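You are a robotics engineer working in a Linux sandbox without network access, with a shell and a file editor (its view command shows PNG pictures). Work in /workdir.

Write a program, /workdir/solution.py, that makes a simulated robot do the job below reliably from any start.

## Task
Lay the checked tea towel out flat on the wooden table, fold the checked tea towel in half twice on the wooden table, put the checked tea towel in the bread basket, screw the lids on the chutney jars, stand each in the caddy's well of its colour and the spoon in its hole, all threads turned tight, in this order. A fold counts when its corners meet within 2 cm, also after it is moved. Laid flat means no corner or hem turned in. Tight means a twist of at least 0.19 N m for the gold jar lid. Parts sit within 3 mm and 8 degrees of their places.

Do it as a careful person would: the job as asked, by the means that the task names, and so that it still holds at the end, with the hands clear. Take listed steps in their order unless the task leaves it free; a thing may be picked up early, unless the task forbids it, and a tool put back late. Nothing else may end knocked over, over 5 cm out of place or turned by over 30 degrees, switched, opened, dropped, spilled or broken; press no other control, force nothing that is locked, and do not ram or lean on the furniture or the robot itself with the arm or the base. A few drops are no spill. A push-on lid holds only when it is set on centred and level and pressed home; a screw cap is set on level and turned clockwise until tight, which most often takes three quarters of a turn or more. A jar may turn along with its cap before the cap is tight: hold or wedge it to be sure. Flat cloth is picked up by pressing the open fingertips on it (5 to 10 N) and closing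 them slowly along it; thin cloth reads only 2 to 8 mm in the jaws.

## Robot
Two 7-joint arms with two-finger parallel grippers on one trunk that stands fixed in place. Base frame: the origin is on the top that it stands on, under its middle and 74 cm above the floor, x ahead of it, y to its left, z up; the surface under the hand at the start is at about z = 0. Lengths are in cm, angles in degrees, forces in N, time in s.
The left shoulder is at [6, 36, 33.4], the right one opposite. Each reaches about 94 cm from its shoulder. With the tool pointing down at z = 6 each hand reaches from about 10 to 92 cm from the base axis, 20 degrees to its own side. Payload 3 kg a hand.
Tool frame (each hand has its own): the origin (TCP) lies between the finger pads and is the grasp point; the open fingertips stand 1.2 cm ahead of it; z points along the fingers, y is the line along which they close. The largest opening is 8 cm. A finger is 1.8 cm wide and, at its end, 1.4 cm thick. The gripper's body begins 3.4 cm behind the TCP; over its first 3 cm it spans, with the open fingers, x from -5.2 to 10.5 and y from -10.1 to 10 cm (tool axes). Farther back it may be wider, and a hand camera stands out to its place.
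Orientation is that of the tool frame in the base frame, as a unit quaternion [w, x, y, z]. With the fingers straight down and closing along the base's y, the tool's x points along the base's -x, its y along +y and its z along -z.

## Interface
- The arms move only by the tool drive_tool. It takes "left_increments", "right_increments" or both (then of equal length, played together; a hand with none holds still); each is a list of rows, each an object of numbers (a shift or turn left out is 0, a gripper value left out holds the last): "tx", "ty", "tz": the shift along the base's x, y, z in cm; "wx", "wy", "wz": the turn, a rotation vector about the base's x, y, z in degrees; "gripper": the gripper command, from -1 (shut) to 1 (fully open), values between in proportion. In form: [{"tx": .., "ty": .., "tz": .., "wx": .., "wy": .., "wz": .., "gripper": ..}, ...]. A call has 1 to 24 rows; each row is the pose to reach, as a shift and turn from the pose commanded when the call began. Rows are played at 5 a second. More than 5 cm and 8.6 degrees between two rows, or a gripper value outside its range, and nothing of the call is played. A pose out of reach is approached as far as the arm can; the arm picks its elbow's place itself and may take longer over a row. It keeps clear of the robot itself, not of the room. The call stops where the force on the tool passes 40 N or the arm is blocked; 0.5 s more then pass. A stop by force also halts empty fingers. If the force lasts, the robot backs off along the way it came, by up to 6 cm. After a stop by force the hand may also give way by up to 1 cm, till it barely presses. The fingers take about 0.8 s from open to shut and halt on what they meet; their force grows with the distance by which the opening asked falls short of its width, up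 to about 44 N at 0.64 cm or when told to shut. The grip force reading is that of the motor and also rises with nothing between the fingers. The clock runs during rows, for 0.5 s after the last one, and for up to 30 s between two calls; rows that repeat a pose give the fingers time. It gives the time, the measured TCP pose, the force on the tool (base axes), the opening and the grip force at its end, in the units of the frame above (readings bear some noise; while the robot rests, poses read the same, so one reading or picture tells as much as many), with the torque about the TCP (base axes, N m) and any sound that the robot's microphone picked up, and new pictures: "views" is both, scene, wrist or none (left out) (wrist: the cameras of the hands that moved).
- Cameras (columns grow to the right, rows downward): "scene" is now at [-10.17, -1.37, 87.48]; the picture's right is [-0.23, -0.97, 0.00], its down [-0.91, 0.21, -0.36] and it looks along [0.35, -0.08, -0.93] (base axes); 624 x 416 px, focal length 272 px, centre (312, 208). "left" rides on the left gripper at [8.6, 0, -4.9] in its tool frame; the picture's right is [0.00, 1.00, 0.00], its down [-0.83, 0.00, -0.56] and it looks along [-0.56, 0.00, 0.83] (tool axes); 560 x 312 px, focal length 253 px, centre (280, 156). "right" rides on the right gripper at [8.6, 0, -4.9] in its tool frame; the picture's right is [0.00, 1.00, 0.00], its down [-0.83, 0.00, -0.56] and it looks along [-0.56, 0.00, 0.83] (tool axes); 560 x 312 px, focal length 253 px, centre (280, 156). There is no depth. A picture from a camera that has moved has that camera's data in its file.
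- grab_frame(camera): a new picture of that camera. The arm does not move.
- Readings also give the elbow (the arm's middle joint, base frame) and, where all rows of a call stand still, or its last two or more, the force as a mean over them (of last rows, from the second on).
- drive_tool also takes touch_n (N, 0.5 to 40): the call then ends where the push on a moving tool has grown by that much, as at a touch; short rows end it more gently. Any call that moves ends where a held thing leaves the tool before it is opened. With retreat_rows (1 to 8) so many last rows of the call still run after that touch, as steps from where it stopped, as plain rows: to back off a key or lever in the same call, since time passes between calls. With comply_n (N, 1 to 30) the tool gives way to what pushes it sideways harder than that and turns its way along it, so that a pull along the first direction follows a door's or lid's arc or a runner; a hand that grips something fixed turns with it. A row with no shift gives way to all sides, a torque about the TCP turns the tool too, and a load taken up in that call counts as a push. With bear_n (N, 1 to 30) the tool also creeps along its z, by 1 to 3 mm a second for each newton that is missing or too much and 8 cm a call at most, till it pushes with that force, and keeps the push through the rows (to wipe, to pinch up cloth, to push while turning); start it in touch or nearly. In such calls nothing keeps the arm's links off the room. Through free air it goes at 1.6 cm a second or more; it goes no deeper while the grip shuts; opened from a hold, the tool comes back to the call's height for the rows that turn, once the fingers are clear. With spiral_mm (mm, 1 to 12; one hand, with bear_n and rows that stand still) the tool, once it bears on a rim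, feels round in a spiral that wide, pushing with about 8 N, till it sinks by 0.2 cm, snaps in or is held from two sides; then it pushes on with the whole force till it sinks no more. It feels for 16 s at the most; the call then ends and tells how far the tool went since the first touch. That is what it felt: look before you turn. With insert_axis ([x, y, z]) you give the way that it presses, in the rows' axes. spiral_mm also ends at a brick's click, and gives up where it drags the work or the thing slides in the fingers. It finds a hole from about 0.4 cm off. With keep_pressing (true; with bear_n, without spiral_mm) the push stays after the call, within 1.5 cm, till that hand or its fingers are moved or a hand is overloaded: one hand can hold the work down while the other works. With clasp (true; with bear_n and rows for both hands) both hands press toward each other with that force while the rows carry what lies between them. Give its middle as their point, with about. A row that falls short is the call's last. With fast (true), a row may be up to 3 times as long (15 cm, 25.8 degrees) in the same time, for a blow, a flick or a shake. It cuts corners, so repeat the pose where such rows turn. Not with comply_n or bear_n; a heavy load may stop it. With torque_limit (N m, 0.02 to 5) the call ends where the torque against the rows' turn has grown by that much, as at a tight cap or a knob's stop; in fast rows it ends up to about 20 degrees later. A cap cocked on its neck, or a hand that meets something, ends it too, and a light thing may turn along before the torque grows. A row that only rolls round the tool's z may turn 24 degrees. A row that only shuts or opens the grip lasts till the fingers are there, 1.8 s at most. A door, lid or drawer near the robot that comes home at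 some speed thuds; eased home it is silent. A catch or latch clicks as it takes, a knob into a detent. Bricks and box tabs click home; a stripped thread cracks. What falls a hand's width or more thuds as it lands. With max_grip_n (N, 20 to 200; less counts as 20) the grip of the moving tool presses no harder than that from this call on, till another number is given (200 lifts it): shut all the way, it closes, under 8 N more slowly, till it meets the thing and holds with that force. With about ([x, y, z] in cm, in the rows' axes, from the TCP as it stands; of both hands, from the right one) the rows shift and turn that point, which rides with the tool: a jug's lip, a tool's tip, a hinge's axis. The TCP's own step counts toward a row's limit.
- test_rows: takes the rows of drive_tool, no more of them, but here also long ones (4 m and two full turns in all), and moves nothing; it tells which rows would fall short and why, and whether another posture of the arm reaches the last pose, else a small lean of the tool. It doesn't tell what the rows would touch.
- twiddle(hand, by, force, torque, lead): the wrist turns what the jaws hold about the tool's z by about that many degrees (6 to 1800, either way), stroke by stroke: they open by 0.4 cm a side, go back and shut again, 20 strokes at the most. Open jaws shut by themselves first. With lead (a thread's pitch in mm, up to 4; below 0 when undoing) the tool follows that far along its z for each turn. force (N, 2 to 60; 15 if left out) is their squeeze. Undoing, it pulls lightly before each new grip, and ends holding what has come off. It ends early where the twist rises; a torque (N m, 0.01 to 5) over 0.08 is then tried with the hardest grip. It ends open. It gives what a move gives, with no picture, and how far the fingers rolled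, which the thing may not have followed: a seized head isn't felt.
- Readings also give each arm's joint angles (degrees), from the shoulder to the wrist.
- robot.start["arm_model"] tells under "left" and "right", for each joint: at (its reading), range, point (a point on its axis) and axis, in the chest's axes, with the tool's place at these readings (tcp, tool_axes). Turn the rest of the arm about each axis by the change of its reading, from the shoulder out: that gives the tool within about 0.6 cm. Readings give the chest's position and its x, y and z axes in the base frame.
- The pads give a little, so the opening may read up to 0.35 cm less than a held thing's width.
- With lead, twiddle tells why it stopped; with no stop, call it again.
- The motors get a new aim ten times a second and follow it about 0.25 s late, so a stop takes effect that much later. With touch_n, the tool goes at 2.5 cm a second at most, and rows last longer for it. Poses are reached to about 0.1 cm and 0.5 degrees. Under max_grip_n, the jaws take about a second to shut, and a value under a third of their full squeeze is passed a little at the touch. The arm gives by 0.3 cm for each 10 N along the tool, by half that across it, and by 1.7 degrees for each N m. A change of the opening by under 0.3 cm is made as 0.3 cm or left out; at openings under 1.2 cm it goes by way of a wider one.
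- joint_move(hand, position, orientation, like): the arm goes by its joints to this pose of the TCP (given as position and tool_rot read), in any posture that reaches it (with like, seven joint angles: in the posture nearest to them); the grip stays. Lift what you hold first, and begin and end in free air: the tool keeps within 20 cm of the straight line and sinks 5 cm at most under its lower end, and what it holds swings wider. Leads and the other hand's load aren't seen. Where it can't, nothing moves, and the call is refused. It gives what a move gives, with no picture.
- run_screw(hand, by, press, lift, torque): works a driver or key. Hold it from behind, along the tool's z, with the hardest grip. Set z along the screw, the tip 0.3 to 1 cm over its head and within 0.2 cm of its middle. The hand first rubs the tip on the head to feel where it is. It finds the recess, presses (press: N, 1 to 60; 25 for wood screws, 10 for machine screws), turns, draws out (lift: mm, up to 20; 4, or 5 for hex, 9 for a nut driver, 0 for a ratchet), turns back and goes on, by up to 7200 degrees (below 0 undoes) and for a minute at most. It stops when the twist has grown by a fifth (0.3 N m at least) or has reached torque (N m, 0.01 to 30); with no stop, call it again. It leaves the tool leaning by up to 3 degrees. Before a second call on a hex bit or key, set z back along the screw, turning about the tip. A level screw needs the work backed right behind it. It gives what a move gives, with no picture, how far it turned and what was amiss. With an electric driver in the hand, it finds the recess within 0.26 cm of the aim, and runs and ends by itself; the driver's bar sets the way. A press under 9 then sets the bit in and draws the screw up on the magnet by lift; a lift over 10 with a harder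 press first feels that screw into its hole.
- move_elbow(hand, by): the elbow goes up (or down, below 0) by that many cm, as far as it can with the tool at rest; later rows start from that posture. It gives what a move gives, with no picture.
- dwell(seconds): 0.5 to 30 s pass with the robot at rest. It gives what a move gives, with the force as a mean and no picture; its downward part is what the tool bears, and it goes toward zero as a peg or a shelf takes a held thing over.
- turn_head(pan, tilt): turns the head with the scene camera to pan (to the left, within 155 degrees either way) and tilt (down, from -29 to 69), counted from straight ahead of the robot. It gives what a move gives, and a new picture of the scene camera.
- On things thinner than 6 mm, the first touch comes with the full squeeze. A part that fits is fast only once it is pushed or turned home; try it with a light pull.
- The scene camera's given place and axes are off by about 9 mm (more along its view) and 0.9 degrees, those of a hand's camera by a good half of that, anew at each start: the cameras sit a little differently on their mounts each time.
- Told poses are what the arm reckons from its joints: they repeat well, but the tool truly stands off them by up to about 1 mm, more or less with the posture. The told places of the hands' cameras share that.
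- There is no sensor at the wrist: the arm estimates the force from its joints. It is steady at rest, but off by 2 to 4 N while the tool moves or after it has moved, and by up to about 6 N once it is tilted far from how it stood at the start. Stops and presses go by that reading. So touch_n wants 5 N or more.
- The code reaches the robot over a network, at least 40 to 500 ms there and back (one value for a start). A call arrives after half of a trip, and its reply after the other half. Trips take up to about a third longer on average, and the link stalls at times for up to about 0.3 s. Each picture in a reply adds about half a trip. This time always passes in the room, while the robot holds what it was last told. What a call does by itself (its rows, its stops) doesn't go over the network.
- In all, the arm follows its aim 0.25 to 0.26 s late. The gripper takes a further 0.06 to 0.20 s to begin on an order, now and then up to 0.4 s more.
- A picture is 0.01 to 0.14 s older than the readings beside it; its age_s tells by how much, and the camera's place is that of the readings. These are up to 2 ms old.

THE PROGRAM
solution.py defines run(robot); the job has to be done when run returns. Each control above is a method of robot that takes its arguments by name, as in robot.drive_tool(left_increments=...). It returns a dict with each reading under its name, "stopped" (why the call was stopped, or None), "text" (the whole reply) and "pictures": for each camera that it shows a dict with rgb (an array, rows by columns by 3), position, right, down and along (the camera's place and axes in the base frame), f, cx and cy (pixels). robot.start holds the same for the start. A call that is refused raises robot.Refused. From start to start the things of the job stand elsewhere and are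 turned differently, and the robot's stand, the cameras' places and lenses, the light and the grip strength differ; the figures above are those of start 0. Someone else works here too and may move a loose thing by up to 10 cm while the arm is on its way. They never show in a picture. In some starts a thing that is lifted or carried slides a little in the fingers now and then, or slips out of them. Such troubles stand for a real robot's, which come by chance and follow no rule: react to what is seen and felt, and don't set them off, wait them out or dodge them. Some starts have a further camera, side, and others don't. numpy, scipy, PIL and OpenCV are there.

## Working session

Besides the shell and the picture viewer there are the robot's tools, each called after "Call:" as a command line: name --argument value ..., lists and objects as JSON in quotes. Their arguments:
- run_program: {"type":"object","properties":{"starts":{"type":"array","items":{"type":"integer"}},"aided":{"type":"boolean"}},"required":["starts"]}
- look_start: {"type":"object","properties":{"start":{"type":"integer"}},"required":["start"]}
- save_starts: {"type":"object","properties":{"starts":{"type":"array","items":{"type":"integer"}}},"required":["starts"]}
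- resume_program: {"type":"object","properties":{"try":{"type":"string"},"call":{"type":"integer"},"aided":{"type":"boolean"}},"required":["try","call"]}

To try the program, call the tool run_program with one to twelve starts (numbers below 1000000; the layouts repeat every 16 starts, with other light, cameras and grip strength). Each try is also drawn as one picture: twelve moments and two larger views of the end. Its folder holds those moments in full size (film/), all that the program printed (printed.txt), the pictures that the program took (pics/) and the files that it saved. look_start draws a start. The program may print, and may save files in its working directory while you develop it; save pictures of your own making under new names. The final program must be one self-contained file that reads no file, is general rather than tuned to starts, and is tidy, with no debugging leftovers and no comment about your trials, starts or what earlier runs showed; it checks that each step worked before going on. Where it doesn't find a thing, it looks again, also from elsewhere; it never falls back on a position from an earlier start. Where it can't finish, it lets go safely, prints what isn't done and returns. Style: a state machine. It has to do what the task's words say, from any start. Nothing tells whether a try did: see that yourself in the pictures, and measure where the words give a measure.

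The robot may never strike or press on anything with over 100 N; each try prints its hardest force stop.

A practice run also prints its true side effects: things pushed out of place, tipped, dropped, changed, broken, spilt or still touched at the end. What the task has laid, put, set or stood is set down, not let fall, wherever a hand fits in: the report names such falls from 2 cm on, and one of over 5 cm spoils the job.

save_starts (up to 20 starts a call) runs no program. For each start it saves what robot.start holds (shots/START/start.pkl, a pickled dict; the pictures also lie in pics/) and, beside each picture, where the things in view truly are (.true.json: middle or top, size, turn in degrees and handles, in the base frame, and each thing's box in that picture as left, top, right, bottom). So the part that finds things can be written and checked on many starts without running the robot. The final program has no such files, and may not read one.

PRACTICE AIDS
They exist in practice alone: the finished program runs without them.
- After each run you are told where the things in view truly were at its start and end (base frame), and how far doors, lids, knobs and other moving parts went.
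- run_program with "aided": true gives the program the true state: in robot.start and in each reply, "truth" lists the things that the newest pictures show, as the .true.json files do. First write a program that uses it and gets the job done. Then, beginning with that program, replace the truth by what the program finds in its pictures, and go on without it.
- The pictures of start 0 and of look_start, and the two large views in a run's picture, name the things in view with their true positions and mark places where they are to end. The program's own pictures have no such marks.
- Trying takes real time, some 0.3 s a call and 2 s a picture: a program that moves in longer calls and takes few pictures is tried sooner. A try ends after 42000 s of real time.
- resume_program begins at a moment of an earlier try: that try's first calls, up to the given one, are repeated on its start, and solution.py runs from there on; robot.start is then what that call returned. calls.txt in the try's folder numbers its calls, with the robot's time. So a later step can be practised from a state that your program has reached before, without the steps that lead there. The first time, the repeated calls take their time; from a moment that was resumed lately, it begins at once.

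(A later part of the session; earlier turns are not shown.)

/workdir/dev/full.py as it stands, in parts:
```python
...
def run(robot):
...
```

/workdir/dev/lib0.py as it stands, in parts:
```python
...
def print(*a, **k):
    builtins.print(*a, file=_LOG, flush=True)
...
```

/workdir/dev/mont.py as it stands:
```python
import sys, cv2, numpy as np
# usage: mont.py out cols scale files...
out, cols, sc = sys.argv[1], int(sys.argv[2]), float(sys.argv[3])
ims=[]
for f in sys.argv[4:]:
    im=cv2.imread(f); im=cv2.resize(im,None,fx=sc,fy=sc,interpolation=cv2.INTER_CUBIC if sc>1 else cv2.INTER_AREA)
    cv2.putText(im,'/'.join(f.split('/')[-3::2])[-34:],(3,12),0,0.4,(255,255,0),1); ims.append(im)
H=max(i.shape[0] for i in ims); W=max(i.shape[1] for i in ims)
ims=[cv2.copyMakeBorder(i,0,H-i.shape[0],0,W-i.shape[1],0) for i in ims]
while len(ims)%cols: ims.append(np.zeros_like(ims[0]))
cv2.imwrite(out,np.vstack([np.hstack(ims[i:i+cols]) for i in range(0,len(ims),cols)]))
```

```bash
cd /workdir && cat src/a_base.py src/b_view.py src/d_towel.py src/f_robot.py src/z_main.py
```

```text
"""Folds the tea towel into the bread basket, closes the chutney jars and fills the caddy.

Lengths are in cm, angles in degrees and forces in N, all in the base frame. A pose is
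[x, y, z, yaw, lean, roll]: with the last three at zero the fingers point down and close along y;
lean tips them toward the heading `yaw` (away from the hand camera), roll toward `yaw` + 90.
"""
import contextlib
import itertools
import math

import cv2
import numpy as np
from scipy import ndimage
from scipy.optimize import least_squares
from scipy.spatial.transform import Rotation

HANDS = ("left", "right")
SHOULDER = {"left": np.array([6.0, 36.0]), "right": np.array([6.0, -36.0])}
MID_YAW = {"left": -45.0, "right": 45.0}  # middle of the wrist's range, counted from the arm's heading
YAW_RANGE = 158.0
MAX_ROWS = 24
ROW_KEYS = ("tx", "ty", "tz", "wx", "wy", "wz")


class Setback(Exception):
    """A step did not work as planned; the state machine looks again and repeats it."""


class OutOfReach(Setback):
    """A hand did not get to a pose."""


# ---------------------------------------------------------------- geometry

def vec(*values):
    return np.array(values, float)


def norm(v):
    return float(np.linalg.norm(v))


def unit(v):
    return np.asarray(v, float) / max(norm(v), 1e-9)


def heading(v):
    return math.degrees(math.atan2(v[1], v[0]))


def toward(angle):
    return vec(math.cos(math.radians(angle)), math.sin(math.radians(angle)))


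def left_of(v):
    return vec(-v[1], v[0])


def nearest_turn(angle, wanted, period=360.0):
    """The angle, changed by whole periods, that lies nearest to `wanted`."""
    return (angle - wanted + period / 2) % period - period / 2 + wanted


def pose(xy, z, yaw=0.0, lean=0.0, roll=0.0):
    return vec(xy[0], xy[1], z, yaw, lean, roll)


def shifted(p, xy=(0.0, 0.0), z=0.0, yaw=0.0):
    return p + pose(xy, z, yaw)


def at_height(p, z):
    return pose(p, z, *p[3:])


def rotation(p):
    return Rotation.from_euler("ZXY", [p[3], p[5], 180.0 - p[4]], degrees=True)


def mid_yaw(hand, xy):
    """The yaw at which the wrist stands in the middle of its range over this place."""
    return heading(np.asarray(xy[:2]) - SHOULDER[hand]) + MID_YAW[hand]


def gripper_value(opening):
    return float(np.clip(opening / 4.0 - 1.0, -1.0, 1.0))


def rows_along(poses, opening=None):
    """The rows that lead from the first of these poses through the others."""
    rows, turn = [], np.zeros(3)
    for p in poses[1:]:
        short = (rotation(p) * rotation(poses[0]).inv()).as_rotvec(degrees=True)
        turn = min((short + 360 * k * unit(short) for k in (-1, 0, 1)), key=lambda t, last=turn: norm(t - last))
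        rows.append(dict(zip(ROW_KEYS, map(float, np.r_[p[:3] - poses[0][:3], turn]))))
        if opening is not None:
            rows[-1]["gripper"] = gripper_value(opening)
    return rows


# ---------------------------------------------------------------- motion

class Arms:
    """Moves the hands through poses and keeps the newest readings."""

    def __init__(self, robot):
        self.robot = robot
        self.reading = robot.start

    def call(self, name, **arguments):
        try:
            reply = getattr(self.robot, name)(**arguments)
        except self.robot.Refused as refusal:
            raise Setback(f"{name} was refused: {refusal}") from refusal
        if "left_position" in reply:
            self.reading = reply
        return reply

    def rotation(self, hand):
        w, x, y, z = self.reading[hand + "_tool_rot"]
        return Rotation.from_quat([x, y, z, w])

    def pose(self, hand):
        position = self.reading[hand + "_position"]
        yaw, roll, pitch = self.rotation(hand).as_euler("ZXY", degrees=True)
        return vec(*position, nearest_turn(yaw, mid_yaw(hand, position)), nearest_turn(180.0 - pitch, 0.0), roll)

    def width(self, hand):
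        return self.reading[hand + "_width"]

    def force(self, hand):
        return np.array(self.reading[hand + "_ft_force"], float)

    def stopped_by(self, words):
        return words in (self.reading["stopped"] or "")

    def play(self, rows, **options):
        """Plays raw rows, given for each hand; tells whether all of them were played."""
        increments = {hand + "_increments": list(hand_rows) for hand, hand_rows in rows.items()}
        return not self.call("drive_tool", **increments, **options)["stopped"]

    def _steps(self, paths, step):
        """Cuts the hands' paths into equally many poses that are short enough for a row each."""
        steps = {hand: [self.pose(hand)] for hand in paths}
        for index in range(max(len(path) for path in paths.values())):
            goals = [path[min(index, len(path) - 1)] for path in paths.values()]
            changes = [goal - steps[hand][-1] for hand, goal in zip(paths, goals)]
            count = math.ceil(max(max(norm(c[:3]) / step, np.abs(c[3:]).sum() / 8.3, 1e-3) for c in changes))
            for hand, change in zip(paths, changes):
                start = steps[hand][-1]
                steps[hand] += [start + change * i / count for i in range(1, count + 1)]
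        return steps

    def move(self, step=4.5, opening=None, touch_n=None, max_grip_n=None, **paths):
        """Moves each named hand to a pose or through a list of poses.

        Returns True on arrival and False where `touch_n` ended the move; any other stop is a setback.
        """
        paths = {hand: np.atleast_2d(np.array(path, float)) for hand, path in paths.items()}
        options = {key: value for key, value in (("touch_n", touch_n), ("max_grip_n", max_grip_n)) if value}
        steps = self._steps(paths, step)
        for first in range(0, len(next(iter(steps.values()))) - 1, MAX_ROWS):
            chunk = {hand: poses[first:first + MAX_ROWS + 1] for hand, poses in steps.items()}
            if not self.play({hand: rows_along(poses, opening) for hand, poses in chunk.items()}, **options):
                if touch_n and self.stopped_by("as was asked"):
                    return False
                raise Setback(self.reading["stopped"].split(";")[0])
            for hand, poses in chunk.items():
                now = self.pose(hand)
                if norm(now[:3] - poses[-1][:3]) > 1.5 or (rotation(now) * rotation(poses[-1]).inv()).magnitude() > 0.15:
                    raise OutOfReach(f"the {hand} hand fell short of {np.round(poses[-1], 1).tolist()}")
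        return True

    def lift(self, hand, z, **options):
        """Raises the hand straight up to this height, if it is lower."""
        if self.pose(hand)[2] < z - 0.2:
            self.move(**{hand: at_height(self.pose(hand), z)}, **options)

    def grip(self, hands, opening, **options):
        hands = [hands] if isinstance(hands, str) else hands
        self.play({hand: [{"gripper": gripper_value(opening)}] * 2 for hand in hands}, **options)

    def reaches(self, hand, path):
        """Tells whether the hand can follow this path from where it is."""
        corners = [self.pose(hand)] + list(np.atleast_2d(np.array(path, float)))
        poses = corners[:1]
        for a, b in zip(corners, corners[1:]):
            count = math.ceil(max(np.abs(b - a)[3:].sum() / 60.0, 1e-3))
            poses += [a + (b - a) * i / count for i in range(1, count + 1)]
        reply = self.robot.test_rows(**{hand + "_increments": rows_along(poses)})
        return hand + " hand would fall short" not in reply


# ---------------------------------------------------------------- pictures

CAMERA_MOUNT = vec(8.6, 0.0, -4.9)


def view_pose(xy, height, yaw, lean=-30.0):
    """The hand's pose that puts its camera at this height straight over xy."""
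    p = pose(xy, height, yaw, lean)
    p[:3] -= rotation(p).apply(CAMERA_MOUNT)
    return p


class Lens:
    """What has been learnt about one camera: how it sits on its mount, and how it sees the table's colour."""

    def __init__(self):
        self.mount = np.zeros(6)
        self.wood = None


class View:
    """One picture with the place and axes of its camera."""

    def __init__(self, picture, lens):
        self.lens = lens
        self.rgb = np.asarray(picture["rgb"], np.float32)
        self.f, self.centre = picture["f"], vec(picture["cx"], picture["cy"]) - 0.5
        self.told_position = np.array(picture["position"], float)
        self.told_axes = Rotation.from_matrix(np.array([picture["right"], picture["down"], picture["along"]]).T)
        if lens.wood is None:
            lens.wood = np.median(log_chroma(self.rgb).reshape(-1, 2), axis=0)

    @property
    def position(self):
        return self.told_position + self.told_axes.apply(self.lens.mount[:3])

    @property
    def axes(self):
        return (self.told_axes * Rotation.from_rotvec(self.lens.mount[3:], degrees=True)).as_matrix()

    def project(self, points):
        local = (points - self.position) @ self.axes
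        return self.centre + self.f * local[..., :2] / np.maximum(local[..., 2:], 1e-3)

    def ground(self, pixels, z):
        """Where the rays of these pixels meet the level z."""
        slopes = (np.asarray(pixels, float) - self.centre) / self.f
        rays = np.concatenate([slopes, np.ones_like(slopes[..., :1])], axis=-1) @ self.axes.T
        return self.position[:2] + rays[..., :2] * (z - self.position[2]) / rays[..., 2:]

    def sample(self, xy, z):
        """The colours at a grid of places; NaN outside the picture."""
        pixels = self.project(with_height(xy, z)).astype(np.float32)
        return cv2.remap(self.rgb, np.clip(pixels, -9, 9999), None, cv2.INTER_LINEAR, borderValue=(np.nan,) * 3)

    def tint(self, rgb):
        """Redness and yellowness of colours, counted from the table's."""
        chroma = log_chroma(rgb) - self.lens.wood
        return chroma[..., 0], chroma[..., 1]


def with_height(xy, z):
    xy = np.asarray(xy, float)
    return np.concatenate([xy, np.broadcast_to(np.asarray(z, float), xy.shape[:-1])[..., None]], axis=-1)


def log_chroma(rgb):
    logs = np.log(rgb + 6.0)
    return logs[..., :2] - logs[..., 1:]


class Grid:
    """A map of part of the table; rows run along y and columns along x."""

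    def __init__(self, low, high, cell):
        self.low, self.cell = np.array(low, float), cell
        self.xy = np.stack(np.meshgrid(*(np.arange(a, b, cell) for a, b in zip(low, high))), axis=-1)

    def disc(self, radius):
        n = round(radius / self.cell)
        return (np.hypot(*np.mgrid[-n:n + 1, -n:n + 1]) <= radius / self.cell).astype(np.uint8)

    def mean_over(self, image, radius):
        disc = self.disc(radius).astype(np.float32)
        return cv2.filter2D(image.astype(np.float32), -1, disc / disc.sum(), borderType=cv2.BORDER_CONSTANT)

    def mean_where(self, image, valid, spread):
        """The mean of the valid cells round each cell; far from them, the mean of them all."""
        total, weight = (cv2.GaussianBlur(np.float32(part), (0, 0), spread / self.cell) for part in (image * valid, valid))
        return (total + 1e-3 * total.sum() / max(weight.sum(), 1e-6)) / (weight + 1e-3)

    def at(self, image, xy):
        """The image's values at these places; zero off the map."""
        cells = (np.asarray(xy, float) - self.low) / self.cell
        return ndimage.map_coordinates(image.astype(np.float32), [cells[..., 1], cells[..., 0]], order=1)


# ---------------------------------------------------------------- finding the towel

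LENGTH, WIDTH, CHECK = 39.6, 31.5, 1.98
FINGER_ROW = 228  # a hand camera sees its own fingers below this row


class Corner:
    """A point of the towel's outline, the heading from it into the cloth, and how like a true corner it looks."""

    def __init__(self, xy, inward, likeness):
        self.xy, self.inward, self.likeness = xy, inward, likeness


class Rectangle:
    """A rectangle on the table; `ahead` is the direction of its sides that lies nearest to x."""

    def __init__(self, centre, yaw, depth, breadth):
        self.centre, self.yaw, self.depth, self.breadth = centre, yaw, depth, breadth
        self.ahead, self.left = toward(yaw), toward(yaw + 90)

    def point(self, ahead, left):
        return self.centre + np.multiply.outer(ahead, self.ahead) + np.multiply.outer(left, self.left)

    def corners(self):
        return self.point(self.depth / 2 * vec(-1, -1, 1, 1), self.breadth / 2 * vec(-1, 1, 1, -1))


def checks(along, across):
    """The redness of the weave at these distances from the outer edges of a red check."""
    first, second = (np.clip(0.5 + 1.5 * np.sin(np.pi * d / CHECK), 0, 1) for d in (along, across))
    return 0.25 * (first + second) + 0.5 * first * second


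def correlation(a, b):
    a, b = (x - x.mean(axis=-1, keepdims=True) for x in (a, b))
    return (a * b).sum(axis=-1) / np.sqrt((a * a).sum(axis=-1) * (b * b).sum(axis=-1) + 1e-9)


class Towel:
    """The towel as one picture shows it, mapped onto the level z. Its red checks tell it from other things."""

    def __init__(self, view, near, reach=32.0, z=0.15, last_row=FINGER_ROW):
        grid = self.grid = Grid(near - reach, near + reach, 0.14)
        colours = view.sample(grid.xy, z)
        seen = np.isfinite(colours[..., 0]) & (view.project(with_height(grid.xy, z))[..., 1] < last_row)
        red, yellow = (np.where(seen, tint, 0).astype(np.float32)
                       for tint in view.tint(cv2.GaussianBlur(np.nan_to_num(colours), (0, 0), 1.0)))
        self.redness = red
        spots = cv2.morphologyEx(((red > 0.12) & (red - yellow > 0.3)).astype(np.uint8), cv2.MORPH_OPEN, grid.disc(0.3))
        labels, count = ndimage.label(cv2.dilate(spots, grid.disc(2.2)))
        numbers = [ndimage.label(spots * (labels == label))[1] for label in range(1, count + 1)]
        self.found = max(numbers, default=0) >= 3
        if not self.found:
            return
        mask = self.cloth_around(spots * (labels == 1 + np.argmax(numbers)), red, yellow, seen)
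        contour = max(cv2.findContours(mask, cv2.RETR_EXTERNAL, cv2.CHAIN_APPROX_NONE)[0], key=cv2.contourArea)
        self.mask = cv2.drawContours(np.zeros_like(mask), [contour], 0, 1, cv2.FILLED)
        self.soft_mask = cv2.GaussianBlur(self.mask.astype(np.float32), (0, 0), 1.0)
        self.outline = grid.low + grid.cell * contour[:, 0]
        self.centre = grid.xy[self.mask > 0].mean(axis=0)
        self.area = self.mask.sum() * grid.cell ** 2
        self.in_sight = cv2.erode(seen.astype(np.uint8), grid.disc(0.7), borderValue=0)
        self.whole = bool(self.in_sight[contour[:, 0, 1], contour[:, 0, 0]].all())

    def cloth_around(self, spots, red, yellow, seen):
        """Cloth is less yellow than the wood next to it, even where that shines."""
        grid = self.grid
        distance = ndimage.distance_transform_edt(spots == 0) * grid.cell
        core = cv2.morphologyEx(spots, cv2.MORPH_CLOSE, grid.disc(2.4)) > 0
        shade = yellow - 0.6 * np.maximum(red - yellow - 0.15, 0)
        cloth = grid.mean_where(shade, core & (cv2.dilate(spots, grid.disc(0.3)) == 0), 2.0)
< truncated lines 362-377 >
... for i, corner in enumerate(fitted)
                if corner.likeness > least and all(norm(corner.xy - other.xy) > 2 for other in fitted[:i])]

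    def inward_at(self, xy, radius):
        close = (self.mask > 0) & (np.linalg.norm(self.grid.xy - xy, axis=2) < radius)
        return heading(self.grid.xy[close].mean(axis=0) - xy)

    def fit_corner(self, guess):
        """Fits two square edges to the outline here and compares the cloth between them with the weave."""
        steps = np.arange(0.3, 4.6, 0.3)
        rim = np.concatenate([np.c_[steps, 0 * steps + gap] for gap in (0.2, 0.45, -0.2, -0.45)])
        rim, side = np.r_[rim, rim[:, ::-1]], np.tile(np.sign(rim[:, 1]), 2)
        shifts, inward = np.arange(-0.75, 0.76, 0.15), self.inward_at(guess, 3.5)
        places = guess + np.array(list(itertools.product(shifts, shifts)))
        best = (-1.0,)
        for angle in inward + np.arange(-12, 12.1, 2):
            edges = np.array([toward(angle - 45), toward(angle + 45)])
            fits = (2 * self.grid.at(self.soft_mask, places[:, None] + rim @ edges) - 1) @ side / len(side)
            best = max(best, (fits.max(), angle, places[fits.argmax()], edges), key=lambda trial: trial[0])
        fit, angle, xy, edges = best
        patch = np.array(list(itertools.product(steps, steps)))
        weaves = np.array([checks(*(patch + CHECK * vec(*phase)).T) for phase in itertools.product((0, 1), (0, 1))])
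        return Corner(xy, angle, min(fit, correlation(weaves, self.grid.at(self.redness, xy + patch @ edges)).max()))

    def tip(self, direction):
        """The end of the towel in this direction: a true corner if one lies there, else its farthest point."""
        reach = self.outline @ direction
        corners = [corner for corner in self.corners(0.6) if corner.xy @ direction > reach.max() - 2.5]
        xy = self.outline[reach.argmax()]
        return corners[0] if corners else Corner(xy, self.inward_at(xy, 7.0), 0.0)

    def skew(self, corner):
        """By how much a corner's edges are turned from the weave that shows in the towel's middle."""
        close = np.linalg.norm(self.grid.xy - self.centre, axis=2) < 6.0
        waves = np.exp(1j * np.pi / CHECK * self.grid.xy[close] @ np.array([toward(angle) for angle in range(180)]).T)
        strength = np.abs((self.redness[close] - self.redness[close].mean()) @ waves)
        return abs(nearest_turn(corner.inward - 45 - np.argmax(strength[:90] + strength[90:]), 0, 90))

    def uppermost(self, corners):
        """These corners, with those of the topmost layer first."""
        return sorted(corners, key=self.skew)

    def rectangle(self):
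        """The rectangle along the outline's four sides, and how far the outline strays from it."""
        centre, _, angle = cv2.minAreaRect(self.outline.astype(np.float32))
        centre, yaw = np.array(centre), nearest_turn(angle, 0.0, 90.0)
        for _ in range(3):
            local = (self.outline - centre) @ np.array([toward(yaw), toward(yaw + 90)]).T
            sides = np.c_[local, -local]
            nearest = (sides - sides.max(axis=0)).argmax(axis=1)
            offsets = np.array([np.median(sides[nearest == i, i]) for i in range(4)])
            across, gaps = (sides[np.arange(len(sides)), (nearest + k) % 4] for k in (1, 0))
            gaps = gaps - offsets[nearest]
            centre = centre + (offsets[:2] - offsets[2:]) / 2 @ np.array([toward(yaw), toward(yaw + 90)])
            yaw -= math.degrees(np.clip(gaps, -0.5, 0.5) @ across / (across @ across))
        box = Rectangle(centre, yaw, *(offsets[:2] + offsets[2:] + self.grid.cell))
        missing = max(np.linalg.norm(self.outline - corner, axis=1).min() for corner in box.corners())
        return box, max(np.abs(gaps).max(), missing - 0.3)

    def evenness(self, box):
        """How well the worst patch of the rectangle shows one regular weave that runs along its sides."""
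        steps = np.arange(-2.8, 2.9, 0.4)
        patch = np.array(list(itertools.product(steps, steps)))
        phases = np.arange(0, 2 * CHECK, CHECK / 6)
        weaves = np.array([checks(*(patch + phase).T) for phase in itertools.product(phases, phases)])
        spans = [np.linspace(3.4 - size / 2, size / 2 - 3.4, round(size / 3.5)) for size in (box.depth, box.breadth)]
        return min(correlation(weaves, self.grid.at(self.redness, box.point(*(patch + middle).T))).max()
                   for middle in itertools.product(*spans))


# ---------------------------------------------------------------- planning moves

FINGERTIP = 1.24  # how far the TCP stands over what the fingertips touch
PLY = 0.08  # how thick one layer of cloth is
SCOOP_DROP = {1: 0.14, 2: 0.28, 4: 0.36}  # how much lower the outer finger goes beside so many layers
PARKED = {"left": pose((48, 40), 30, -20), "right": pose((38, -52), 30, 30)}
HUB = {"left": pose((32, 10), 22, -60), "right": pose((25, 6), 18, 80)}
ROBOT_POSTS = [(6, 36, 9.5, 60), (6, -36, 9.5, 60), (0, 0, 7.5, 90)]  # x, y, radius and height
WRIST_POINTS = [(*(radius * toward(angle)), z) for angle in range(0, 360, 30)
                for radius, z in ((4.5, -11), (5, -16), (6, -21), (6, -27))]
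WALL = 78.3
STAND_FRONT, STAND_END, STAND_TOP, STAND_SLOPE = 50.0, 3.0, 26.6, 2.1  # the wedge that is left to the leaflet


def hand_points(opening):
    """Points on the outside of the fingers, the gripper's body and its camera, in tool axes."""
    fingers = [(x, side * (opening / 2 + y), z) for side in (-1, 1) for x in (-0.9, 0.9)
               for z, thickness in ((1.2, 1.4), (-1.0, 2.0), (-3.4, 2.8)) for y in (0, thickness)]
    body = [(x, y, z) for x in (-3.2, 0, 3.2) for y in np.linspace(-10.2, 10.2, 11) for z in (-3.4, -10)]
    camera = [(x, y, -4.7) for x in (-5.4, 5.5, 8, 10.9) for y in (-2, 0, 2)]
    return np.array(fingers + body + camera)


def clearance(p, opening, posts):
    """The least gap between the hand at this pose and a number of upright posts."""
    points, posts = rotation(p).apply(hand_points(opening)) + p[:3], np.array(posts + ROBOT_POSTS)
    beside = np.linalg.norm(points[:, None, :2] - posts[:, :2], axis=2) - posts[:, 2]
    return float(np.maximum(beside, points[:, None, 2] - posts[:, 3]).min())


def room_at_back(p):
    """The least gap between the hand and wrist at this pose and the wall or the leaflet before it."""
    x, y, z = (rotation(p).apply(np.r_[hand_points(5.0), WRIST_POINTS]) + p[:3]).T
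    before = (z - STAND_SLOPE * (x - STAND_FRONT)) / math.hypot(1, STAND_SLOPE)
    return float(min(np.max([y - STAND_END, z - STAND_TOP, before], axis=0).min(), WALL - x.max()))


def contact_height(p, layers):
    """How high the TCP stands when the fingertips meet so many layers of cloth."""
    lean = math.radians(abs(p[4]))
    return FINGERTIP * math.cos(lean) + 0.9 * math.sin(lean) + 0.04 + PLY * layers


def tipped(p, direction, angle):
    """The pose rolled so that the fingers tip toward this direction, which lowers the finger on the other side."""
    return pose(p, p[2], p[3], p[4], math.copysign(angle, direction @ toward(p[3] + 90)))


class Worker(Arms):
    """The arms together with their cameras."""

    def __init__(self, robot):
        super().__init__(robot)
        self.lenses = {hand: Lens() for hand in HANDS}
        self.posts = []  # what stands on the table and is to be kept clear of

    def view(self, hand):
        return View(self.call("grab_frame", camera=hand)["pictures"][hand], self.lenses[hand])

    def is_free(self, p, opening=5.5):
        return min(room_at_back(p), clearance(p, opening, self.posts)) > 0.3

    def route(self, hand, goal, over):
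        """A clear way to the goal that stays at the height `over` or above and is in reach, or None."""
        now = self.pose(hand)
        rise, arrive = (at_height(p, max(p[2], over)) for p in (now, goal))
        hub = at_height(HUB[hand], max(HUB[hand][2], over))
        margin = min(3.0, room_at_back(now), room_at_back(goal)) - 0.3
        retreats = [shifted(now, shift, 4) for shift in (16 * unit(SHOULDER[hand] + (25, 0) - now[:2]), (-18, 0))]
        before = pose((min(goal[0], STAND_FRONT - 8), goal[1]), *arrive[2:])
        for path in ([rise, arrive, goal], [rise, pose(hub, hub[2], *now[3:]), hub, before, arrive, goal],
                     *([shifted(now, z=2), p, at_height(p, max(p[2], over)), arrive, goal] for p in retreats)):
            passed = np.concatenate([np.linspace(a, b, 15) for a, b in zip(path, path[1:])])
            if min(map(room_at_back, passed)) > margin and self.reaches(hand, path):
                return path
        return None

    def travel(self, hand, goals, over=16.0, **options):
        """Goes to the first of these poses that can be reached, and returns it."""
        for goal in np.atleast_2d(goals):
            path = self.route(hand, goal, over)
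            if path is not None:
                with contextlib.suppress(OutOfReach):
                    self.move(**{hand: path}, **options)
                    return goal
        raise OutOfReach(f"the {hand} hand cannot reach {np.round(np.atleast_2d(goals)[0], 1).tolist()}")

    def look_down(self, hand, xy, height, lean=-22.0, over=16.0):
        """A picture from straight above a place."""
        side = 1 if hand == "right" else -1
        self.travel(hand, [view_pose(xy, height, side * yaw, lean) for yaw in (45, 10, 80, -25, 120)], over)
        return self.view(hand)

    def feel_down(self, hand, z, step=0.5, force=6):
        """Lowers the hand toward this height till it touches something; returns the height where it stands."""
        self.move(**{hand: at_height(self.pose(hand), z)}, step=step, touch_n=force)
        return self.pose(hand)[2]

    def holds(self, hand, least, most):
        return least < self.width(hand) < most and self.reading[hand + "_gripper_force"] > 2

    def park(self, hand):
        if norm(self.pose(hand)[:3] - PARKED[hand][:3]) > 1:
            self.travel(hand, PARKED[hand], over=22.0)

    def pinch(self, grasps, opening, layers=1):
        """Presses the open fingertips on flat cloth and closes them slowly along it; tells whether they hold it."""
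        touch = {hand: contact_height(p, layers) for hand, p in grasps.items()}
        self.press_down({hand: at_height(p, touch[hand]) for hand, p in grasps.items()}, opening)
        rise = {hand: float(np.clip(self.pose(hand)[2] - touch[hand], -0.15, 0.6)) for hand in grasps}
        for _ in range(3):
            widths = np.r_[np.linspace(opening, 0, math.ceil(opening / 0.72) + 1)[1:], 0, 0]
            if self.play({hand: [{"gripper": gripper_value(width), "tx": 0.001 * i, "tz": rise[hand]}
                                 for i, width in enumerate(widths)] for hand in grasps}):
                break
            opening, rise = max(0.1, *(self.width(hand) for hand in grasps)), dict.fromkeys(grasps, -0.1)
        self.move(**{hand: at_height(self.pose(hand), touch[hand] + 2.0) for hand in grasps}, opening=0, step=1.5)
        return all(self.has_cloth(hand) for hand in grasps)

    def press_down(self, touching, opening):
        """Eases the open fingertips down to a little below these poses, where they bear with about 7 N."""
        self.move(**{hand: shifted(p, z=2.5) for hand, p in touching.items()}, opening=opening, step=3.0)
        descent = [{"tz": z - 2.5} for z in (1.5, 0.8, 0.45, 0.3, 0.2, 0.1, 0.0, -0.1, -0.2, -0.27, -0.27)]
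        self.play(dict.fromkeys(touching, descent))

    def scoop(self, pins, outward, opening, layers):
        """Takes up all layers at an edge of the towel.

        One finger pins them at the place given for the hand, while the other one, on the `outward`
        side, scrapes along the table toward it.
        """
        def at(pin, width):
            roll = math.atan2(SCOOP_DROP[layers], max(width, 1.5) + 1.4)
            z = contact_height(pin, 0) - 0.04 + SCOOP_DROP[layers] - width / 2 * math.sin(roll)
            return tipped(pose(pin[:2] + max(width, 0.8) / 2 * outward, z, *pin[3:]), -outward, math.degrees(roll))

        self.press_down({hand: at(pin, opening) for hand, pin in pins.items()}, opening)
        widths = np.r_[np.linspace(opening, 0, 11)[1:], 0, 0]
        self.play_grips({hand: [at(pin, opening)] + [shifted(at(pin, width), z=-0.2) for width in widths]
                         for hand, pin in pins.items()}, widths)
        self.move(**{hand: pose(self.pose(hand), 3.5, *pin[3:]) for hand, pin in pins.items()}, opening=0, step=1.5)

    def play_grips(self, paths, widths):
        """Goes from the first pose of each path through the others, a row each, with these openings of the jaws."""
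        return self.play({hand: [dict(row, gripper=gripper_value(width), tx=row["tx"] + 0.001 * i)
                                 for i, (row, width) in enumerate(zip(rows_along(path), widths))]
                          for hand, path in paths.items()})

    def has_cloth(self, hand):
        return self.holds(hand, 0.1, 2.5)

    def check_cloth(self, *hands):
        for hand in hands:
            if not self.has_cloth(hand):
                raise Setback(f"the {hand} hand has no hold on the towel")

    def carry(self, step=3.0, **paths):
        self.move(step=step, opening=0, **paths)
        self.check_cloth(*paths)

    def release(self, hands, opening=3.5, z=12.0):
        """Opens the fingers and raises the hands straight up."""
        self.play({hand: [{"gripper": gripper_value(opening)}] for hand in hands})
        self.move(**{hand: at_height(self.pose(hand), max(z, self.pose(hand)[2])) for hand in hands})


# ---------------------------------------------------------------- the state machine

def work_through(work, state, restart, patience):
    """Runs states till one returns None. After a setback it recovers and goes on from `restart`."""
    for _ in range(patience):
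        try:
            state = state()
        except Setback as setback:
            print(f"{state.__name__}: {setback}")
            with contextlib.suppress(Setback):
                work.recover()
            state = restart
        if state is None:
            return True
    return False


def run(robot):
    worker = Worker(robot)
    towel, jars = TowelWork(worker), JarWork(worker)

    def get_ready():
        jars.calibrate_cameras()
        jars.search("left", jars.take_stock, "a jar, a lid or the caddy")
        worker.posts = [(*xy, *size) for xy in jars.jars.values() for size in ((5.0, 2.7), (2.7, 5.7))]

    for work, state, patience in ((jars, get_ready, 4), (towel, towel.survey, 70), (jars, jars.choose_step, 60)):
        if not work_through(work, state, state, patience):
            with contextlib.suppress(Setback):
                work.recover()
            break
    for hand in HANDS:
        with contextlib.suppress(Setback):
            worker.park(hand)
    undone = towel.undone() + jars.undone()
    print("Not done: " + "; ".join(undone) + "." if undone else "The job is done.")
```

```bash
cd /workdir && cat dev/build.sh dev/clib.py dev/flib.py dev/full.py dev/r5.py dev/f7.py; cat dev/fold.py; ls dev; nproc
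```

```text
#!/bin/bash
cd /workdir; cat src/[a-y]_*.py dev/dbg.py "$@" > solution.py; python3 -m py_compile solution.py && (python3 -m pyflakes solution.py 2>/dev/null | head)
MOUNTS = {}
def tw():
    t = true('towel'); return '' if not t else 'open %.2f top %.1f ' % (t[0]['lies_open'], t[0]['top_z']) + str(t[0]['own_corners']).replace(' ', '')
def instrument(w, T):
    _look = TowelWork.look
    def look(self, hand, xy, *a, **k):
        r = _look(self, hand, xy, *a, **k); s = ''
        if r.found:
            b, st = r.rectangle(); s = '%s %.1fx%.1f y%.1f s%.2f e%.2f' % (b.centre, b.depth, b.breadth, b.yaw, st, r.evenness(b) if min(b.depth, b.breadth) > 8 else 0) + ' ' + ' '.join('(%.1f,%.1f|%.2f)' % (*c.xy, c.likeness) for c in r.corners(.6))
        log('   look', hand[0], r.found and r.whole, s, '\n        ', tw(), spreadc() if self.stage > 2 else ''); return r
    TowelWork.look = look
    _p = Worker.pinch
    def pinch(self, g, *a, **k):
        try: return _p(self, g, *a, **k)
        finally: log('   pinch', *['%s %s w%.2f' % (h[0], g[h][[0, 1, 3]], self.width(h)) for h in g])
    Worker.pinch = pinch
    _t = TowelWork.tauten
    def taut(self, l):
        r = _t(self, l); log('   taut %.1f' % r, self.worker.force('left')); return r
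    TowelWork.tauten = taut
def machine(w, T, state, limit=14, stop=()):
    n = 0
    while state and n < limit and state.__name__ not in stop:
        n += 1; log(state.__name__, w.reading['time_s'], 'call', NCALL[0])
        try: state = state()
        except Setback as e:
            log('SETBACK', e)
            try: T.recover()
            except Setback as e: log('SETBACK in recover', e)
            state = T.survey
    log('end', w.reading['time_s'], 'call', NCALL[0], round(time.time() - _T0))
    pickle.dump(TRUTH.get('all'), open('truth.pkl', 'wb'))
def restore(robot):
    """dev/resume.txt: one line per resume, 'rundir stage laid state stop1,stop2'"""
    spec = open('/workdir/dev/resume.txt').read().split('\n')[variant()].split(); log(spec)
    w = Worker(robot); w.reading = dict(w.reading); w.reading['pictures'] = pickle.load(open('/workdir/shots/0/start.pkl', 'rb'))['pictures']
    J = JarWork(w); T = TowelWork(w); instrument(w, T)
    for line in open('/workdir/runs/%s/log.txt' % spec[0]):
        k, _, v = line.partition(' ')
        if k in ('MOUNTS', 'WOOD', 'POSTS'): log(line.strip()); v = eval(v)
        if k == 'MOUNTS':
            for l, m in zip(w.lenses.values(), v): l.mount = np.array(m)
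        if k == 'WOOD':
            for l, m in zip(w.lenses.values(), v): l.wood = np.array(m)
        if k == 'POSTS': w.posts = [tuple(p) for p in v]
    T.place = CLEAR_AREA; T.stage = int(spec[1]); T.laid = bool(int(spec[2])); NCALL[0] = int(spec[3])
    if 'left_position' not in w.reading: w.call('dwell', seconds=0.5)
    return w, J, T, spec[4:]
def see(w, tag):
    w.call('grab_frame', camera='scene'); log('  ', tag, tw())
def watch(w):
    _c, _g = Worker.carry, Worker.grip
    def carry(self, *a, **k):
        _c(self, *a, **k); see(self, 'carried')
    def grip(self, h, o, **k):
        if o == 0: self.view(h)
        _g(self, h, o, **k); log('   grip', h, o, self.width(h))
    Worker.carry, Worker.grip = carry, grip
def spreadc():
    t = true('towel')
    if not t: return ''
    c = np.array(t[0]['own_corners']); return 'SPREAD %.2f' % np.linalg.norm(c[:, None] - c, axis=2).max()
def see(w, tag):
    w.call('grab_frame', camera='scene'); log('  ', tag, tw(), spreadc())
def go(T, n, state='survey'): _wt(T, getattr(T, state), T.survey, n)
_run, _wt = run, work_through
def hook(cls, name, after=None):
    f = getattr(cls, name)
    def g(self, *a, **k):
        if name == 'survey' and time.time() - _T0 > LIMIT[0] * 60 and self.stage == CRUMPLED or time.time() - _T0 > LIMIT[1] * 60: raise SystemExit
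        if name == 'take_spoon' and not LIMIT[2]: raise SystemExit
        log(name, getattr(self, 'colour', ''), self.worker.reading['time_s'], 'call', NCALL[0])
        try: r = f(self, *a, **k)
        except Setback as e: log('SETBACK', e); raise
        if after: after(self)
        return r
    g.__name__ = name; setattr(cls, name, g)
def after(cls, name, fn):
    f = getattr(cls, name)
    def g(self, *a, **k):
        r = f(self, *a, **k); fn(self, r, *a); return r
    g.__name__ = name; setattr(cls, name, g)
def hooks():
    instrument(None, None)
    for n in 'survey hang_from_corner stretch_diagonal spread_from_edge spread_from_side lay_flat smooth bring_back fold_once fold_again recover fetch'.split():
        if hasattr(TowelWork, n): hook(TowelWork, n)
    hook(TowelWork, 'put_in_basket'); hook(TowelWork, 'check_basket', lambda T: log('   BASKET', T.basket.centre, T.basket.yaw, tw(), spreadc()))
    for n in 'take_spoon cap_jar screw_lid reseat_lid stand_jar stand_spoon check_result recover'.split(): hook(JarWork, n)
    after(Worker, 'scoop', lambda w, r, pins, *a: (log('   scoop', *['%s %s w%.2f' % (h[0], pins[h][:2], w.width(h)) for h in pins]), [w.view(h) for h in pins if VIEWS]))
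    _wo = TowelWork.wipe_open
    def wo(T, holds, way, layers):
        mid = (holds['left'][:2] + holds['right'][:2]) / 2 + FLAP * way; log('   holds', holds['left'][:2], holds['right'][:2])
        with contextlib.suppress(Setback): T.far_edge(mid, way, LENGTH if layers == 2 else 16)
        _wo(T, holds, way, layers)
    TowelWork.wipe_open = wo
    after(TowelWork, 'far_edge', lambda T, r, g, *a: log('   far_edge', g, '->', r[0], '%.1f' % heading(r[1]), tw()))
    after(TowelWork, 'wipe_open', lambda T, r, *a: see(T.worker, 'wiped') if TRUTH else 0)
    after(Worker, 'press_down', lambda w, r, t, o: log('   press', *['%s F%.1f dz%.2f r%.2f' % (h[0], w.force(h)[2], w.pose(h)[2] - t[h][2], w.pose(h)[5] - t[h][5]) for h in t]))
    _g = Worker.grip
    def grip(self, h, o, **k):
        _g(self, h, o, **k)
        if o == 0: log('   grip', h, self.width(h))
    Worker.grip = grip
    _fb = find_basket
    def fb(view, near, reach):
        r = _fb(view, near, reach); t = [x for x in true('basket') if 'centre' in x]
        log('   basket', r and (r.centre, r.yaw), t and (t[0]['centre'][:2], t[0]['yaw'] + 90)); return r
    globals()['find_basket'] = fb
VIEWS = True
LIMIT = (38, 60, False)
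def work_through(work, state, *a):
    if isinstance(work, TowelWork):
        w = work.worker; log('MOUNTS', [l.mount.tolist() for l in w.lenses.values()]); log('WOOD', [l.wood.tolist() for l in w.lenses.values()]); log('POSTS', np.array(w.posts).tolist())
    return _wt(work, state, *a)
def run(robot):
    hooks()
    import traceback, sys; sys.stdout = _LOG
    try: _run(robot)
    except SystemExit: pass
    except Exception: log(traceback.format_exc()); builtins.print('CRASH', file=sys.__stdout__)
    finally:
        log('end call', NCALL[0], round(time.time() - _T0)); pickle.dump(TRUTH.get('all'), open('truth.pkl', 'wb'))
def run(robot):
    hooks(); globals()['instrument'] = lambda *a: None
    w, J, T, spec = restore(robot)
    try: exec(' '.join(spec) or '_wt(T, T.survey, T.survey, 8)')
    except Setback as e: log("SETBACK", e)
    log('end call', NCALL[0])
def lay(T, stations, look=True, step=2.5, top=(72, 33, 55, 15)):
    w = T.worker; T.find_towel()
    T.pinch_edges(T.near_edge(), near_grasp)
    span, y = LENGTH - 4.2, CLEAR_AREA[1]
    w.carry(**abreast(min(span, T.span()), [(47, y, 18, 0, 0), (52, y, 33, 15, 15)]), step=4.0); see(w, 'up'); log('call', NCALL[0])
    lay2(T, stations, look, step, top)
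def lay2(T, stations, look=True, step=2.5, top=(72, 33, 55, 15)):
    w = T.worker; span, y = LENGTH - 4.2, CLEAR_AREA[1]
    w.carry(**abreast(span, [(top[0], y, *top[1:])]), step=4.0)
    if look:
        see(w, 'far'); w.view('left'); w.view('right')
        for s in stations:
            w.carry(**abreast(span, [(s[0], y, *s[1:])]), step=step); see(w, str(s)); w.view('left')
    else: w.carry(**abreast(span, [(s[0], y, *s[1:]) for s in stations]), step=step); see(w, 'laid')
OLD = [(72, 29, 55, 15), (67, 26, 45, 15), (57, 16.5, 20, 10), (46, 5, 0, 0)]
import sys,re,glob,numpy as np
np.set_printoptions(precision=1,suppress=True,linewidth=200)
def C(l):
    m=re.search(r'\[\[.*\]\]',l); return np.array(eval(m.group(0))) if m else None
f=lambda v:','.join('%.1f'%x for x in v)
for d in sorted(glob.glob('/workdir/runs/%s_start*'%sys.argv[1])):
    st=None;out=[]
    for l in open(d+'/log.txt'):
        w=l.split()
        if not w: continue
        if 'call' in l and w[0] in('fold_once','fold_again','put_in_basket'): st=w[0]; out.append('\n  '+st[-4:]+'@'+w[-1]); fe=0
        if w[0] in('hang_from_corner','bring_back','take_spoon'): st=None
        if not st: continue
        if w[0]=='scoop': out.append(' '+'/'.join(x for x in w if x[0]=='w'))
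        c=C(l)
        if c is not None and w[0] in('open','BASKET'):
            if st=='fold_once':
                o=np.argsort(c[:,1]); a,b=c[o[:2]],c[o[2:]]; a=a[np.argsort(a[:,2])]; b=b[np.argsort(b[:,2])]
                out.append(' R(%s|%.1f) L(%s|%.1f)'%(f((a[1]-a[0])[:2]),a[1,2],f((b[1]-b[0])[:2]),b[1,2]))
            else:
                o=np.argsort(c[:,2]); out.append(' S%.2f base(%s) '%(np.linalg.norm(c[:,None]-c,axis=2).max(),f(c[2,:2]))+' '.join('%d(%s|%.1f)'%(i,f((c[i]-c[2])[:2]),c[i,2]) for i in(3,0,1)))
            st=None
    print(d.split('_')[-1]+''.join(out))
build.sh
c1.py
cam.py
clib.py
data.py
dbg.py
env.py
f2.py
f2pics.py
f3.py
f4.py
f5.py
f6.py
f7.py
flib.py
fold.py
full.py
j1.py
j2.py
j3.py
kin.py
l.sh
last.sh
leaf.py
lg.sh
lib0.py
ls.sh
mont.py
montr.py
mv.py
r1.py
r2.py
r3.py
r4.py
r5.py
resume.txt
seq.py
shelf.py
spy.py
t1.py
t10.py
t11.py
t11lib.py
t12.py
t13.py
t14.py
t15.py
t16.py
t17.py
t18.py
t19.py
t2.py
t20.py
t21.py
t22.py
t22lib.py
t23.py
t24.py
t25.py
t26.py
t27.py
t28.py
t29.py
t3.py
t4.py
t5.py
t6.py
t7.py
t8.py
t9.py
tp.py
trail.py
v1.py
v2.py
v3.py
v4.py
v5.py
v6.py
v7.py
v8.py
variant.txt
x1.py
2
```

```bash
cd /workdir && python3 dev/fold.py 114 | cut -c1-150; for d in runs/114_start*; do echo -n "$(basename $d): "; awk '/^fold_again/{f=1} f&&/press|scoop/{printf "%s", $0} /scoop/&&f{f=0; print ""}' $d/log.txt | tr -s ' '; echo; done | grep -v '^$'; cat dev/dbg.py dev/spy.py dev/f2pics.py dev/montr.py
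```

```text
start0
  once@246 w0.13/w0.00 R(-30.7,0.4|0.7) L(30.7,0.8|0.1)
  once@269 w0.19/w0.26 R(-0.2,0.0|1.3) L(1.1,-1.0|1.8)
  gain@324 w0.67/w0.42 S6.71 base(62.0,34.0) 3(2.1,-1.4|0.6) 0(0.3,4.3|1.8) 1(2.9,-1.8|2.8)
start1
  once@271 w0.29/w0.24 R(0.0,-0.2|1.0) L(0.3,-0.3|1.4)
  gain@318 w0.39/w0.44 S3.09 base(63.4,37.1) 3(-0.8,-2.3|2.6) 0(-0.1,-2.6|0.1) 1(0.3,-2.8|0.3)
  sket@356 w0.22 S4.37 base(29.1,-64.8) 3(-4.2,0.0|3.0) 0(-3.0,-0.7|0.6) 1(-2.9,-0.9|0.8)
start10
  once@178 w0.24/w0.24 R(-0.1,0.1|0.9) L(0.6,-0.6|1.3)
  gain@225 w0.43/w0.46 S6.64 base(62.1,38.8) 3(0.6,-0.5|1.0) 0(0.1,-5.5|1.5) 1(-0.3,-6.6|0.8)
start11
  once@168 w0.25/w0.25 R(-0.2,-0.3|1.1) L(0.2,-0.3|1.3)
  gain@215 w0.25/w0.32 S6.82 base(63.1,33.1) 3(0.3,-0.6|1.1) 0(-1.2,2.5|0.3) 1(-1.5,-4.3|0.8)
  sket@253 w0.22 S5.60 base(31.0,-64.8) 3(0.0,0.0|1.8) 0(2.4,2.9|0.6) 1(-3.0,1.5|1.1)
start12
  once@201 w0.24/w0.24 R(-0.2,-0.1|1.1) L(0.1,-0.2|1.6)
start2
start3
  once@160 w0.25/w0.22 R(-0.2,0.0|1.0) L(1.1,-0.8|1.4)
  gain@215 w0.31/w0.34 S3.41 base(61.2,34.5) 3(1.3,-1.0|0.4) 0(1.3,2.4|0.1) 1(1.1,1.2|0.3)
  sket@253 w0.28 S3.48 base(30.7,-63.0) 3(-0.5,0.1|0.9) 0(2.9,0.8|0.6) 1(0.9,0.3|0.9)
start6
  once@152 w0.24/w0.24 R(-0.4,-0.2|1.1) L(1.1,-0.4|1.4)
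  gain@199 w0.24/w0.42 S20.67 base(63.0,32.9) 3(1.4,-0.7|0.5) 0(3.7,-1.6|0.3) 1(-16.0,-7.8|1.2)
  sket@242 w0.39 S17.68 base(32.2,-63.2) 3(0.0,0.0|1.6) 0(-5.0,-3.1|1.2) 1(-11.5,13.3|2.4)
start7
  once@144 w0.24/w0.24 R(-0.1,-0.2|0.9) L(0.7,-0.6|1.2)
  gain@191 w0.24/w0.42 S19.17 base(61.8,33.3) 3(1.0,-0.7|0.6) 0(0.7,2.4|0.9) 1(-15.4,-7.9|2.4)
  sket@229 w0.20 S18.46 base(29.2,-64.4) 3(-0.1,0.0|2.4) 0(-9.8,0.0|1.1) 1(-12.3,13.7|2.5)
start8
  once@263 w0.18/w0.18 R(-3.7,-0.9|2.9) L(2.4,-1.8|1.5)
  gain@311 w0.18/w0.24 S39.36 base(62.0,14.5) 3(-5.2,-1.4|2.9) 0(-1.7,36.2|1.5) 1(-4.6,37.9|0.9)
  gain@336 w0.24/w0.27 S7.93 base(63.4,32.3) 3(-6.6,2.4|0.1) 0(0.7,-0.7|0.1) 1(-3.2,1.8|0.4)
  sket@374 w0.39 S7.79 base(26.3,-69.7) 3(2.4,7.4|1.0) 0(1.5,0.2|0.8) 1(3.5,4.2|1.3)
114_start0:  press l F5.7 dz-0.04 r0.05 r F6.3 dz-0.01 r-0.23 scoop l [60.28 17.06] w0.67 r [47.68 17.31] w0.42
114_start1:  press l F7.6 dz0.00 r0.10 r F9.5 dz0.00 r-0.49 scoop l [60.09 17.11] w0.39 r [47.49 17.02] w0.44
114_start10:  press l F11.1 dz-0.02 r0.23 r F4.9 dz-0.03 r-0.33 scoop l [60.26 17.18] w0.43 r [47.66 17.47] w0.46
114_start11:  press l F5.6 dz-0.04 r0.15 r F5.8 dz0.04 r-0.14 scoop l [60.53 17.2 ] w0.25 r [47.94 17.79] w0.32
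114_start12: 
114_start2: 
114_start3:  press l F7.9 dz-0.03 r0.16 r F6.4 dz-0.03 r-0.46 scoop l [60.31 17.26] w0.31 r [47.71 17.28] w0.34
114_start6:  press l F4.6 dz-0.09 r0.17 r F4.0 dz-0.05 r-0.05 scoop l [60.42 17.19] w0.24 r [47.84 17.78] w0.42
 press r F7.2 dz0.05 r0.39 scoop r [52.92 18.04] w0.39
114_start7:  press l F6.5 dz-0.04 r0.18 r F3.1 dz-0.06 r-0.33 scoop l [60.35 17.09] w0.24 r [47.75 17.3 ] w0.42
114_start8:  press l F4.9 dz-0.03 r0.22 r F6.6 dz-0.04 r-0.34 scoop l [60.47 17.46] w0.18 r [47.91 16.51] w0.24
 press l F6.0 dz-0.06 r0.16 r F6.3 dz-0.03 r-0.37 scoop l [60.03 17.45] w0.24 r [47.45 16.7 ] w0.27


# ---- dev only
import builtins, time, json, pickle
_LOG = open('log.txt', 'a')
def log(*a): builtins.print(*a, file=_LOG, flush=True)
np.set_printoptions(precision=2, suppress=True, linewidth=200)
TRUTH = {}
_T0 = time.time()
_call = Arms.call
def _traced(self, name, **kw):
    out = _call(self, name, **kw)
    if out.get('truth'): TRUTH['now'] = out['truth']; TRUTH.setdefault('all', []).append((out.get('time_s'), out['truth']))
    if out.get('stopped') and 'as was asked' not in out['stopped']: log('  STOP', out['time_s'], out['stopped'][:140])
    return out
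Arms.call = _traced
def true(name):
    return [t for t in TRUTH.get('now', []) if name in t['name']]
def st(a, h, tag):
    L = a.reading; log(tag, 't', L['time_s'], a.pose(h), 'F', L[h + '_ft_force'], 'Tz', L[h + '_torque'][2], 'w', L[h + '_width'], 'g', L[h + '_gripper_force'], 'j', [round(x) for x in L[h + '_joint angles']])
def variant():
    f = '/workdir/dev/variant.txt'; k = int(open(f).read()); open(f, 'w').write(str(k + 1)); log('variant', k); return k
NCALL = [0]
def _count(robot_call):
    def f(self, *a, **k):
        NCALL[0] += 1; return robot_call(self, *a, **k)
    return f
Arms.call = _count(Arms.call); Arms.reaches = _count(Arms.reaches)
import sys,cv2,glob,numpy as np
ims=[]
for d in sys.argv[2:]:
    n=int(sys.argv[1]); fs=sorted(glob.glob('/workdir/runs/%s*/pics/*_left.png'%d),key=lambda f:int(f.split('/')[-1].split('_')[0]))[-n:]
    for f in fs:
        im=cv2.imread(f)[20:150,200:400]; im=cv2.resize(im,None,fx=2,fy=2,interpolation=cv2.INTER_CUBIC); cv2.putText(im,d+' '+f.split('/')[-1],(3,12),0,0.4,(255,255,0),1); ims.append(im)
while len(ims)%3: ims.append(np.zeros_like(ims[0]))
cv2.imwrite('/tmp/m.png',np.vstack([np.hstack(ims[i:i+3]) for i in range(0,len(ims),3)]))
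# montage of the fold-2 wrist pictures: f2pics.py run_start...
import sys,glob,subprocess,os
fs=[]
for d in sys.argv[1:]:
    P=sorted(glob.glob('/workdir/runs/%s/pics/*.png'%d)); k=[i for i,p in enumerate(P) if 'scene' in p][-1]
    fs+=P[k-8:k+2:1][0:8]+[P[k+1]]
    fs=fs[:-9]+[fs[-9+i] for i in (2,3,4,5,6,7,8)]
subprocess.run(['python3','/workdir/dev/montr.py','/tmp/m.png','7','0.5']+[f.replace('/workdir/','') for f in fs])
import sys,cv2,subprocess
fs=[]
for i,f in enumerate(sys.argv[4:]):
    im=cv2.imread(f)
    if 'scene' not in f: im=im[::-1,::-1]
    import os; d='/tmp/r/'+f.split('/')[-3]+'/pics'; os.makedirs(d,exist_ok=True); g=d+'/'+f.split('/')[-1]; cv2.imwrite(g,im); fs.append(g)
subprocess.run(['python3','/workdir/dev/mont.py']+sys.argv[1:4]+fs)
```

```bash
cd /workdir && cat > dev/zoom.py <<'E'
# zoom.py cols files... : jaw region of wrist pictures, turned upright
import sys,cv2,numpy as np
cols=int(sys.argv[1]); ims=[]
for f in sys.argv[2:]:
    im=cv2.imread(f)[120:312,150:410][::-1,::-1].copy(); im=cv2.resize(im,None,fx=1.5,fy=1.5,interpolation=cv2.INTER_CUBIC)
    cv2.putText(im,f.split('/')[-3][4:]+' '+f.split('/')[-1][:-4],(3,14),0,0.5,(255,255,0),1); ims.append(im)
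while len(ims)%cols: ims.append(np.zeros_like(ims[0]))
cv2.imwrite('/tmp/m.png',np.vstack([np.hstack(ims[i:i+cols]) for i in range(0,len(ims),cols)]))
E
ls runs/114_start3/pics | tail -22 | tr '\n' ' '
python3 - <<'E'
import glob,subprocess
fs=[]
for s in (0,1,3,6,7,10,11):
    P=sorted(glob.glob('/workdir/runs/114_start%d/pics/*.png'%s)); k=[i for i,p in enumerate(P) if 'scene' in p][-1]
    fs.append(P[k-8])
print(fs)
subprocess.run(['python3','dev/zoom.py','4']+fs)
E
```

```text
268_right.json 268_right.png 270_left.json 270_left.png 271_right.json 271_right.png 273_left.json 273_left.png 274_right.json 274_right.png 277_scene.json 277_scene.png 291_left.json 291_left.png 296_right.json 296_right.png 299_right.json 299_right.png 305_right.json 305_right.png 321_right.json 321_right.png ['/workdir/runs/114_start0/pics/382_left.png', '/workdir/runs/114_start1/pics/375_left.png', '/workdir/runs/114_start3/pics/264_left.png', '/workdir/runs/114_start6/pics/247_left.png', '/workdir/runs/114_start7/pics/237_left.png', '/workdir/runs/114_start10/pics/272_left.png', '/workdir/runs/114_start11/pics/263_left.png']
```

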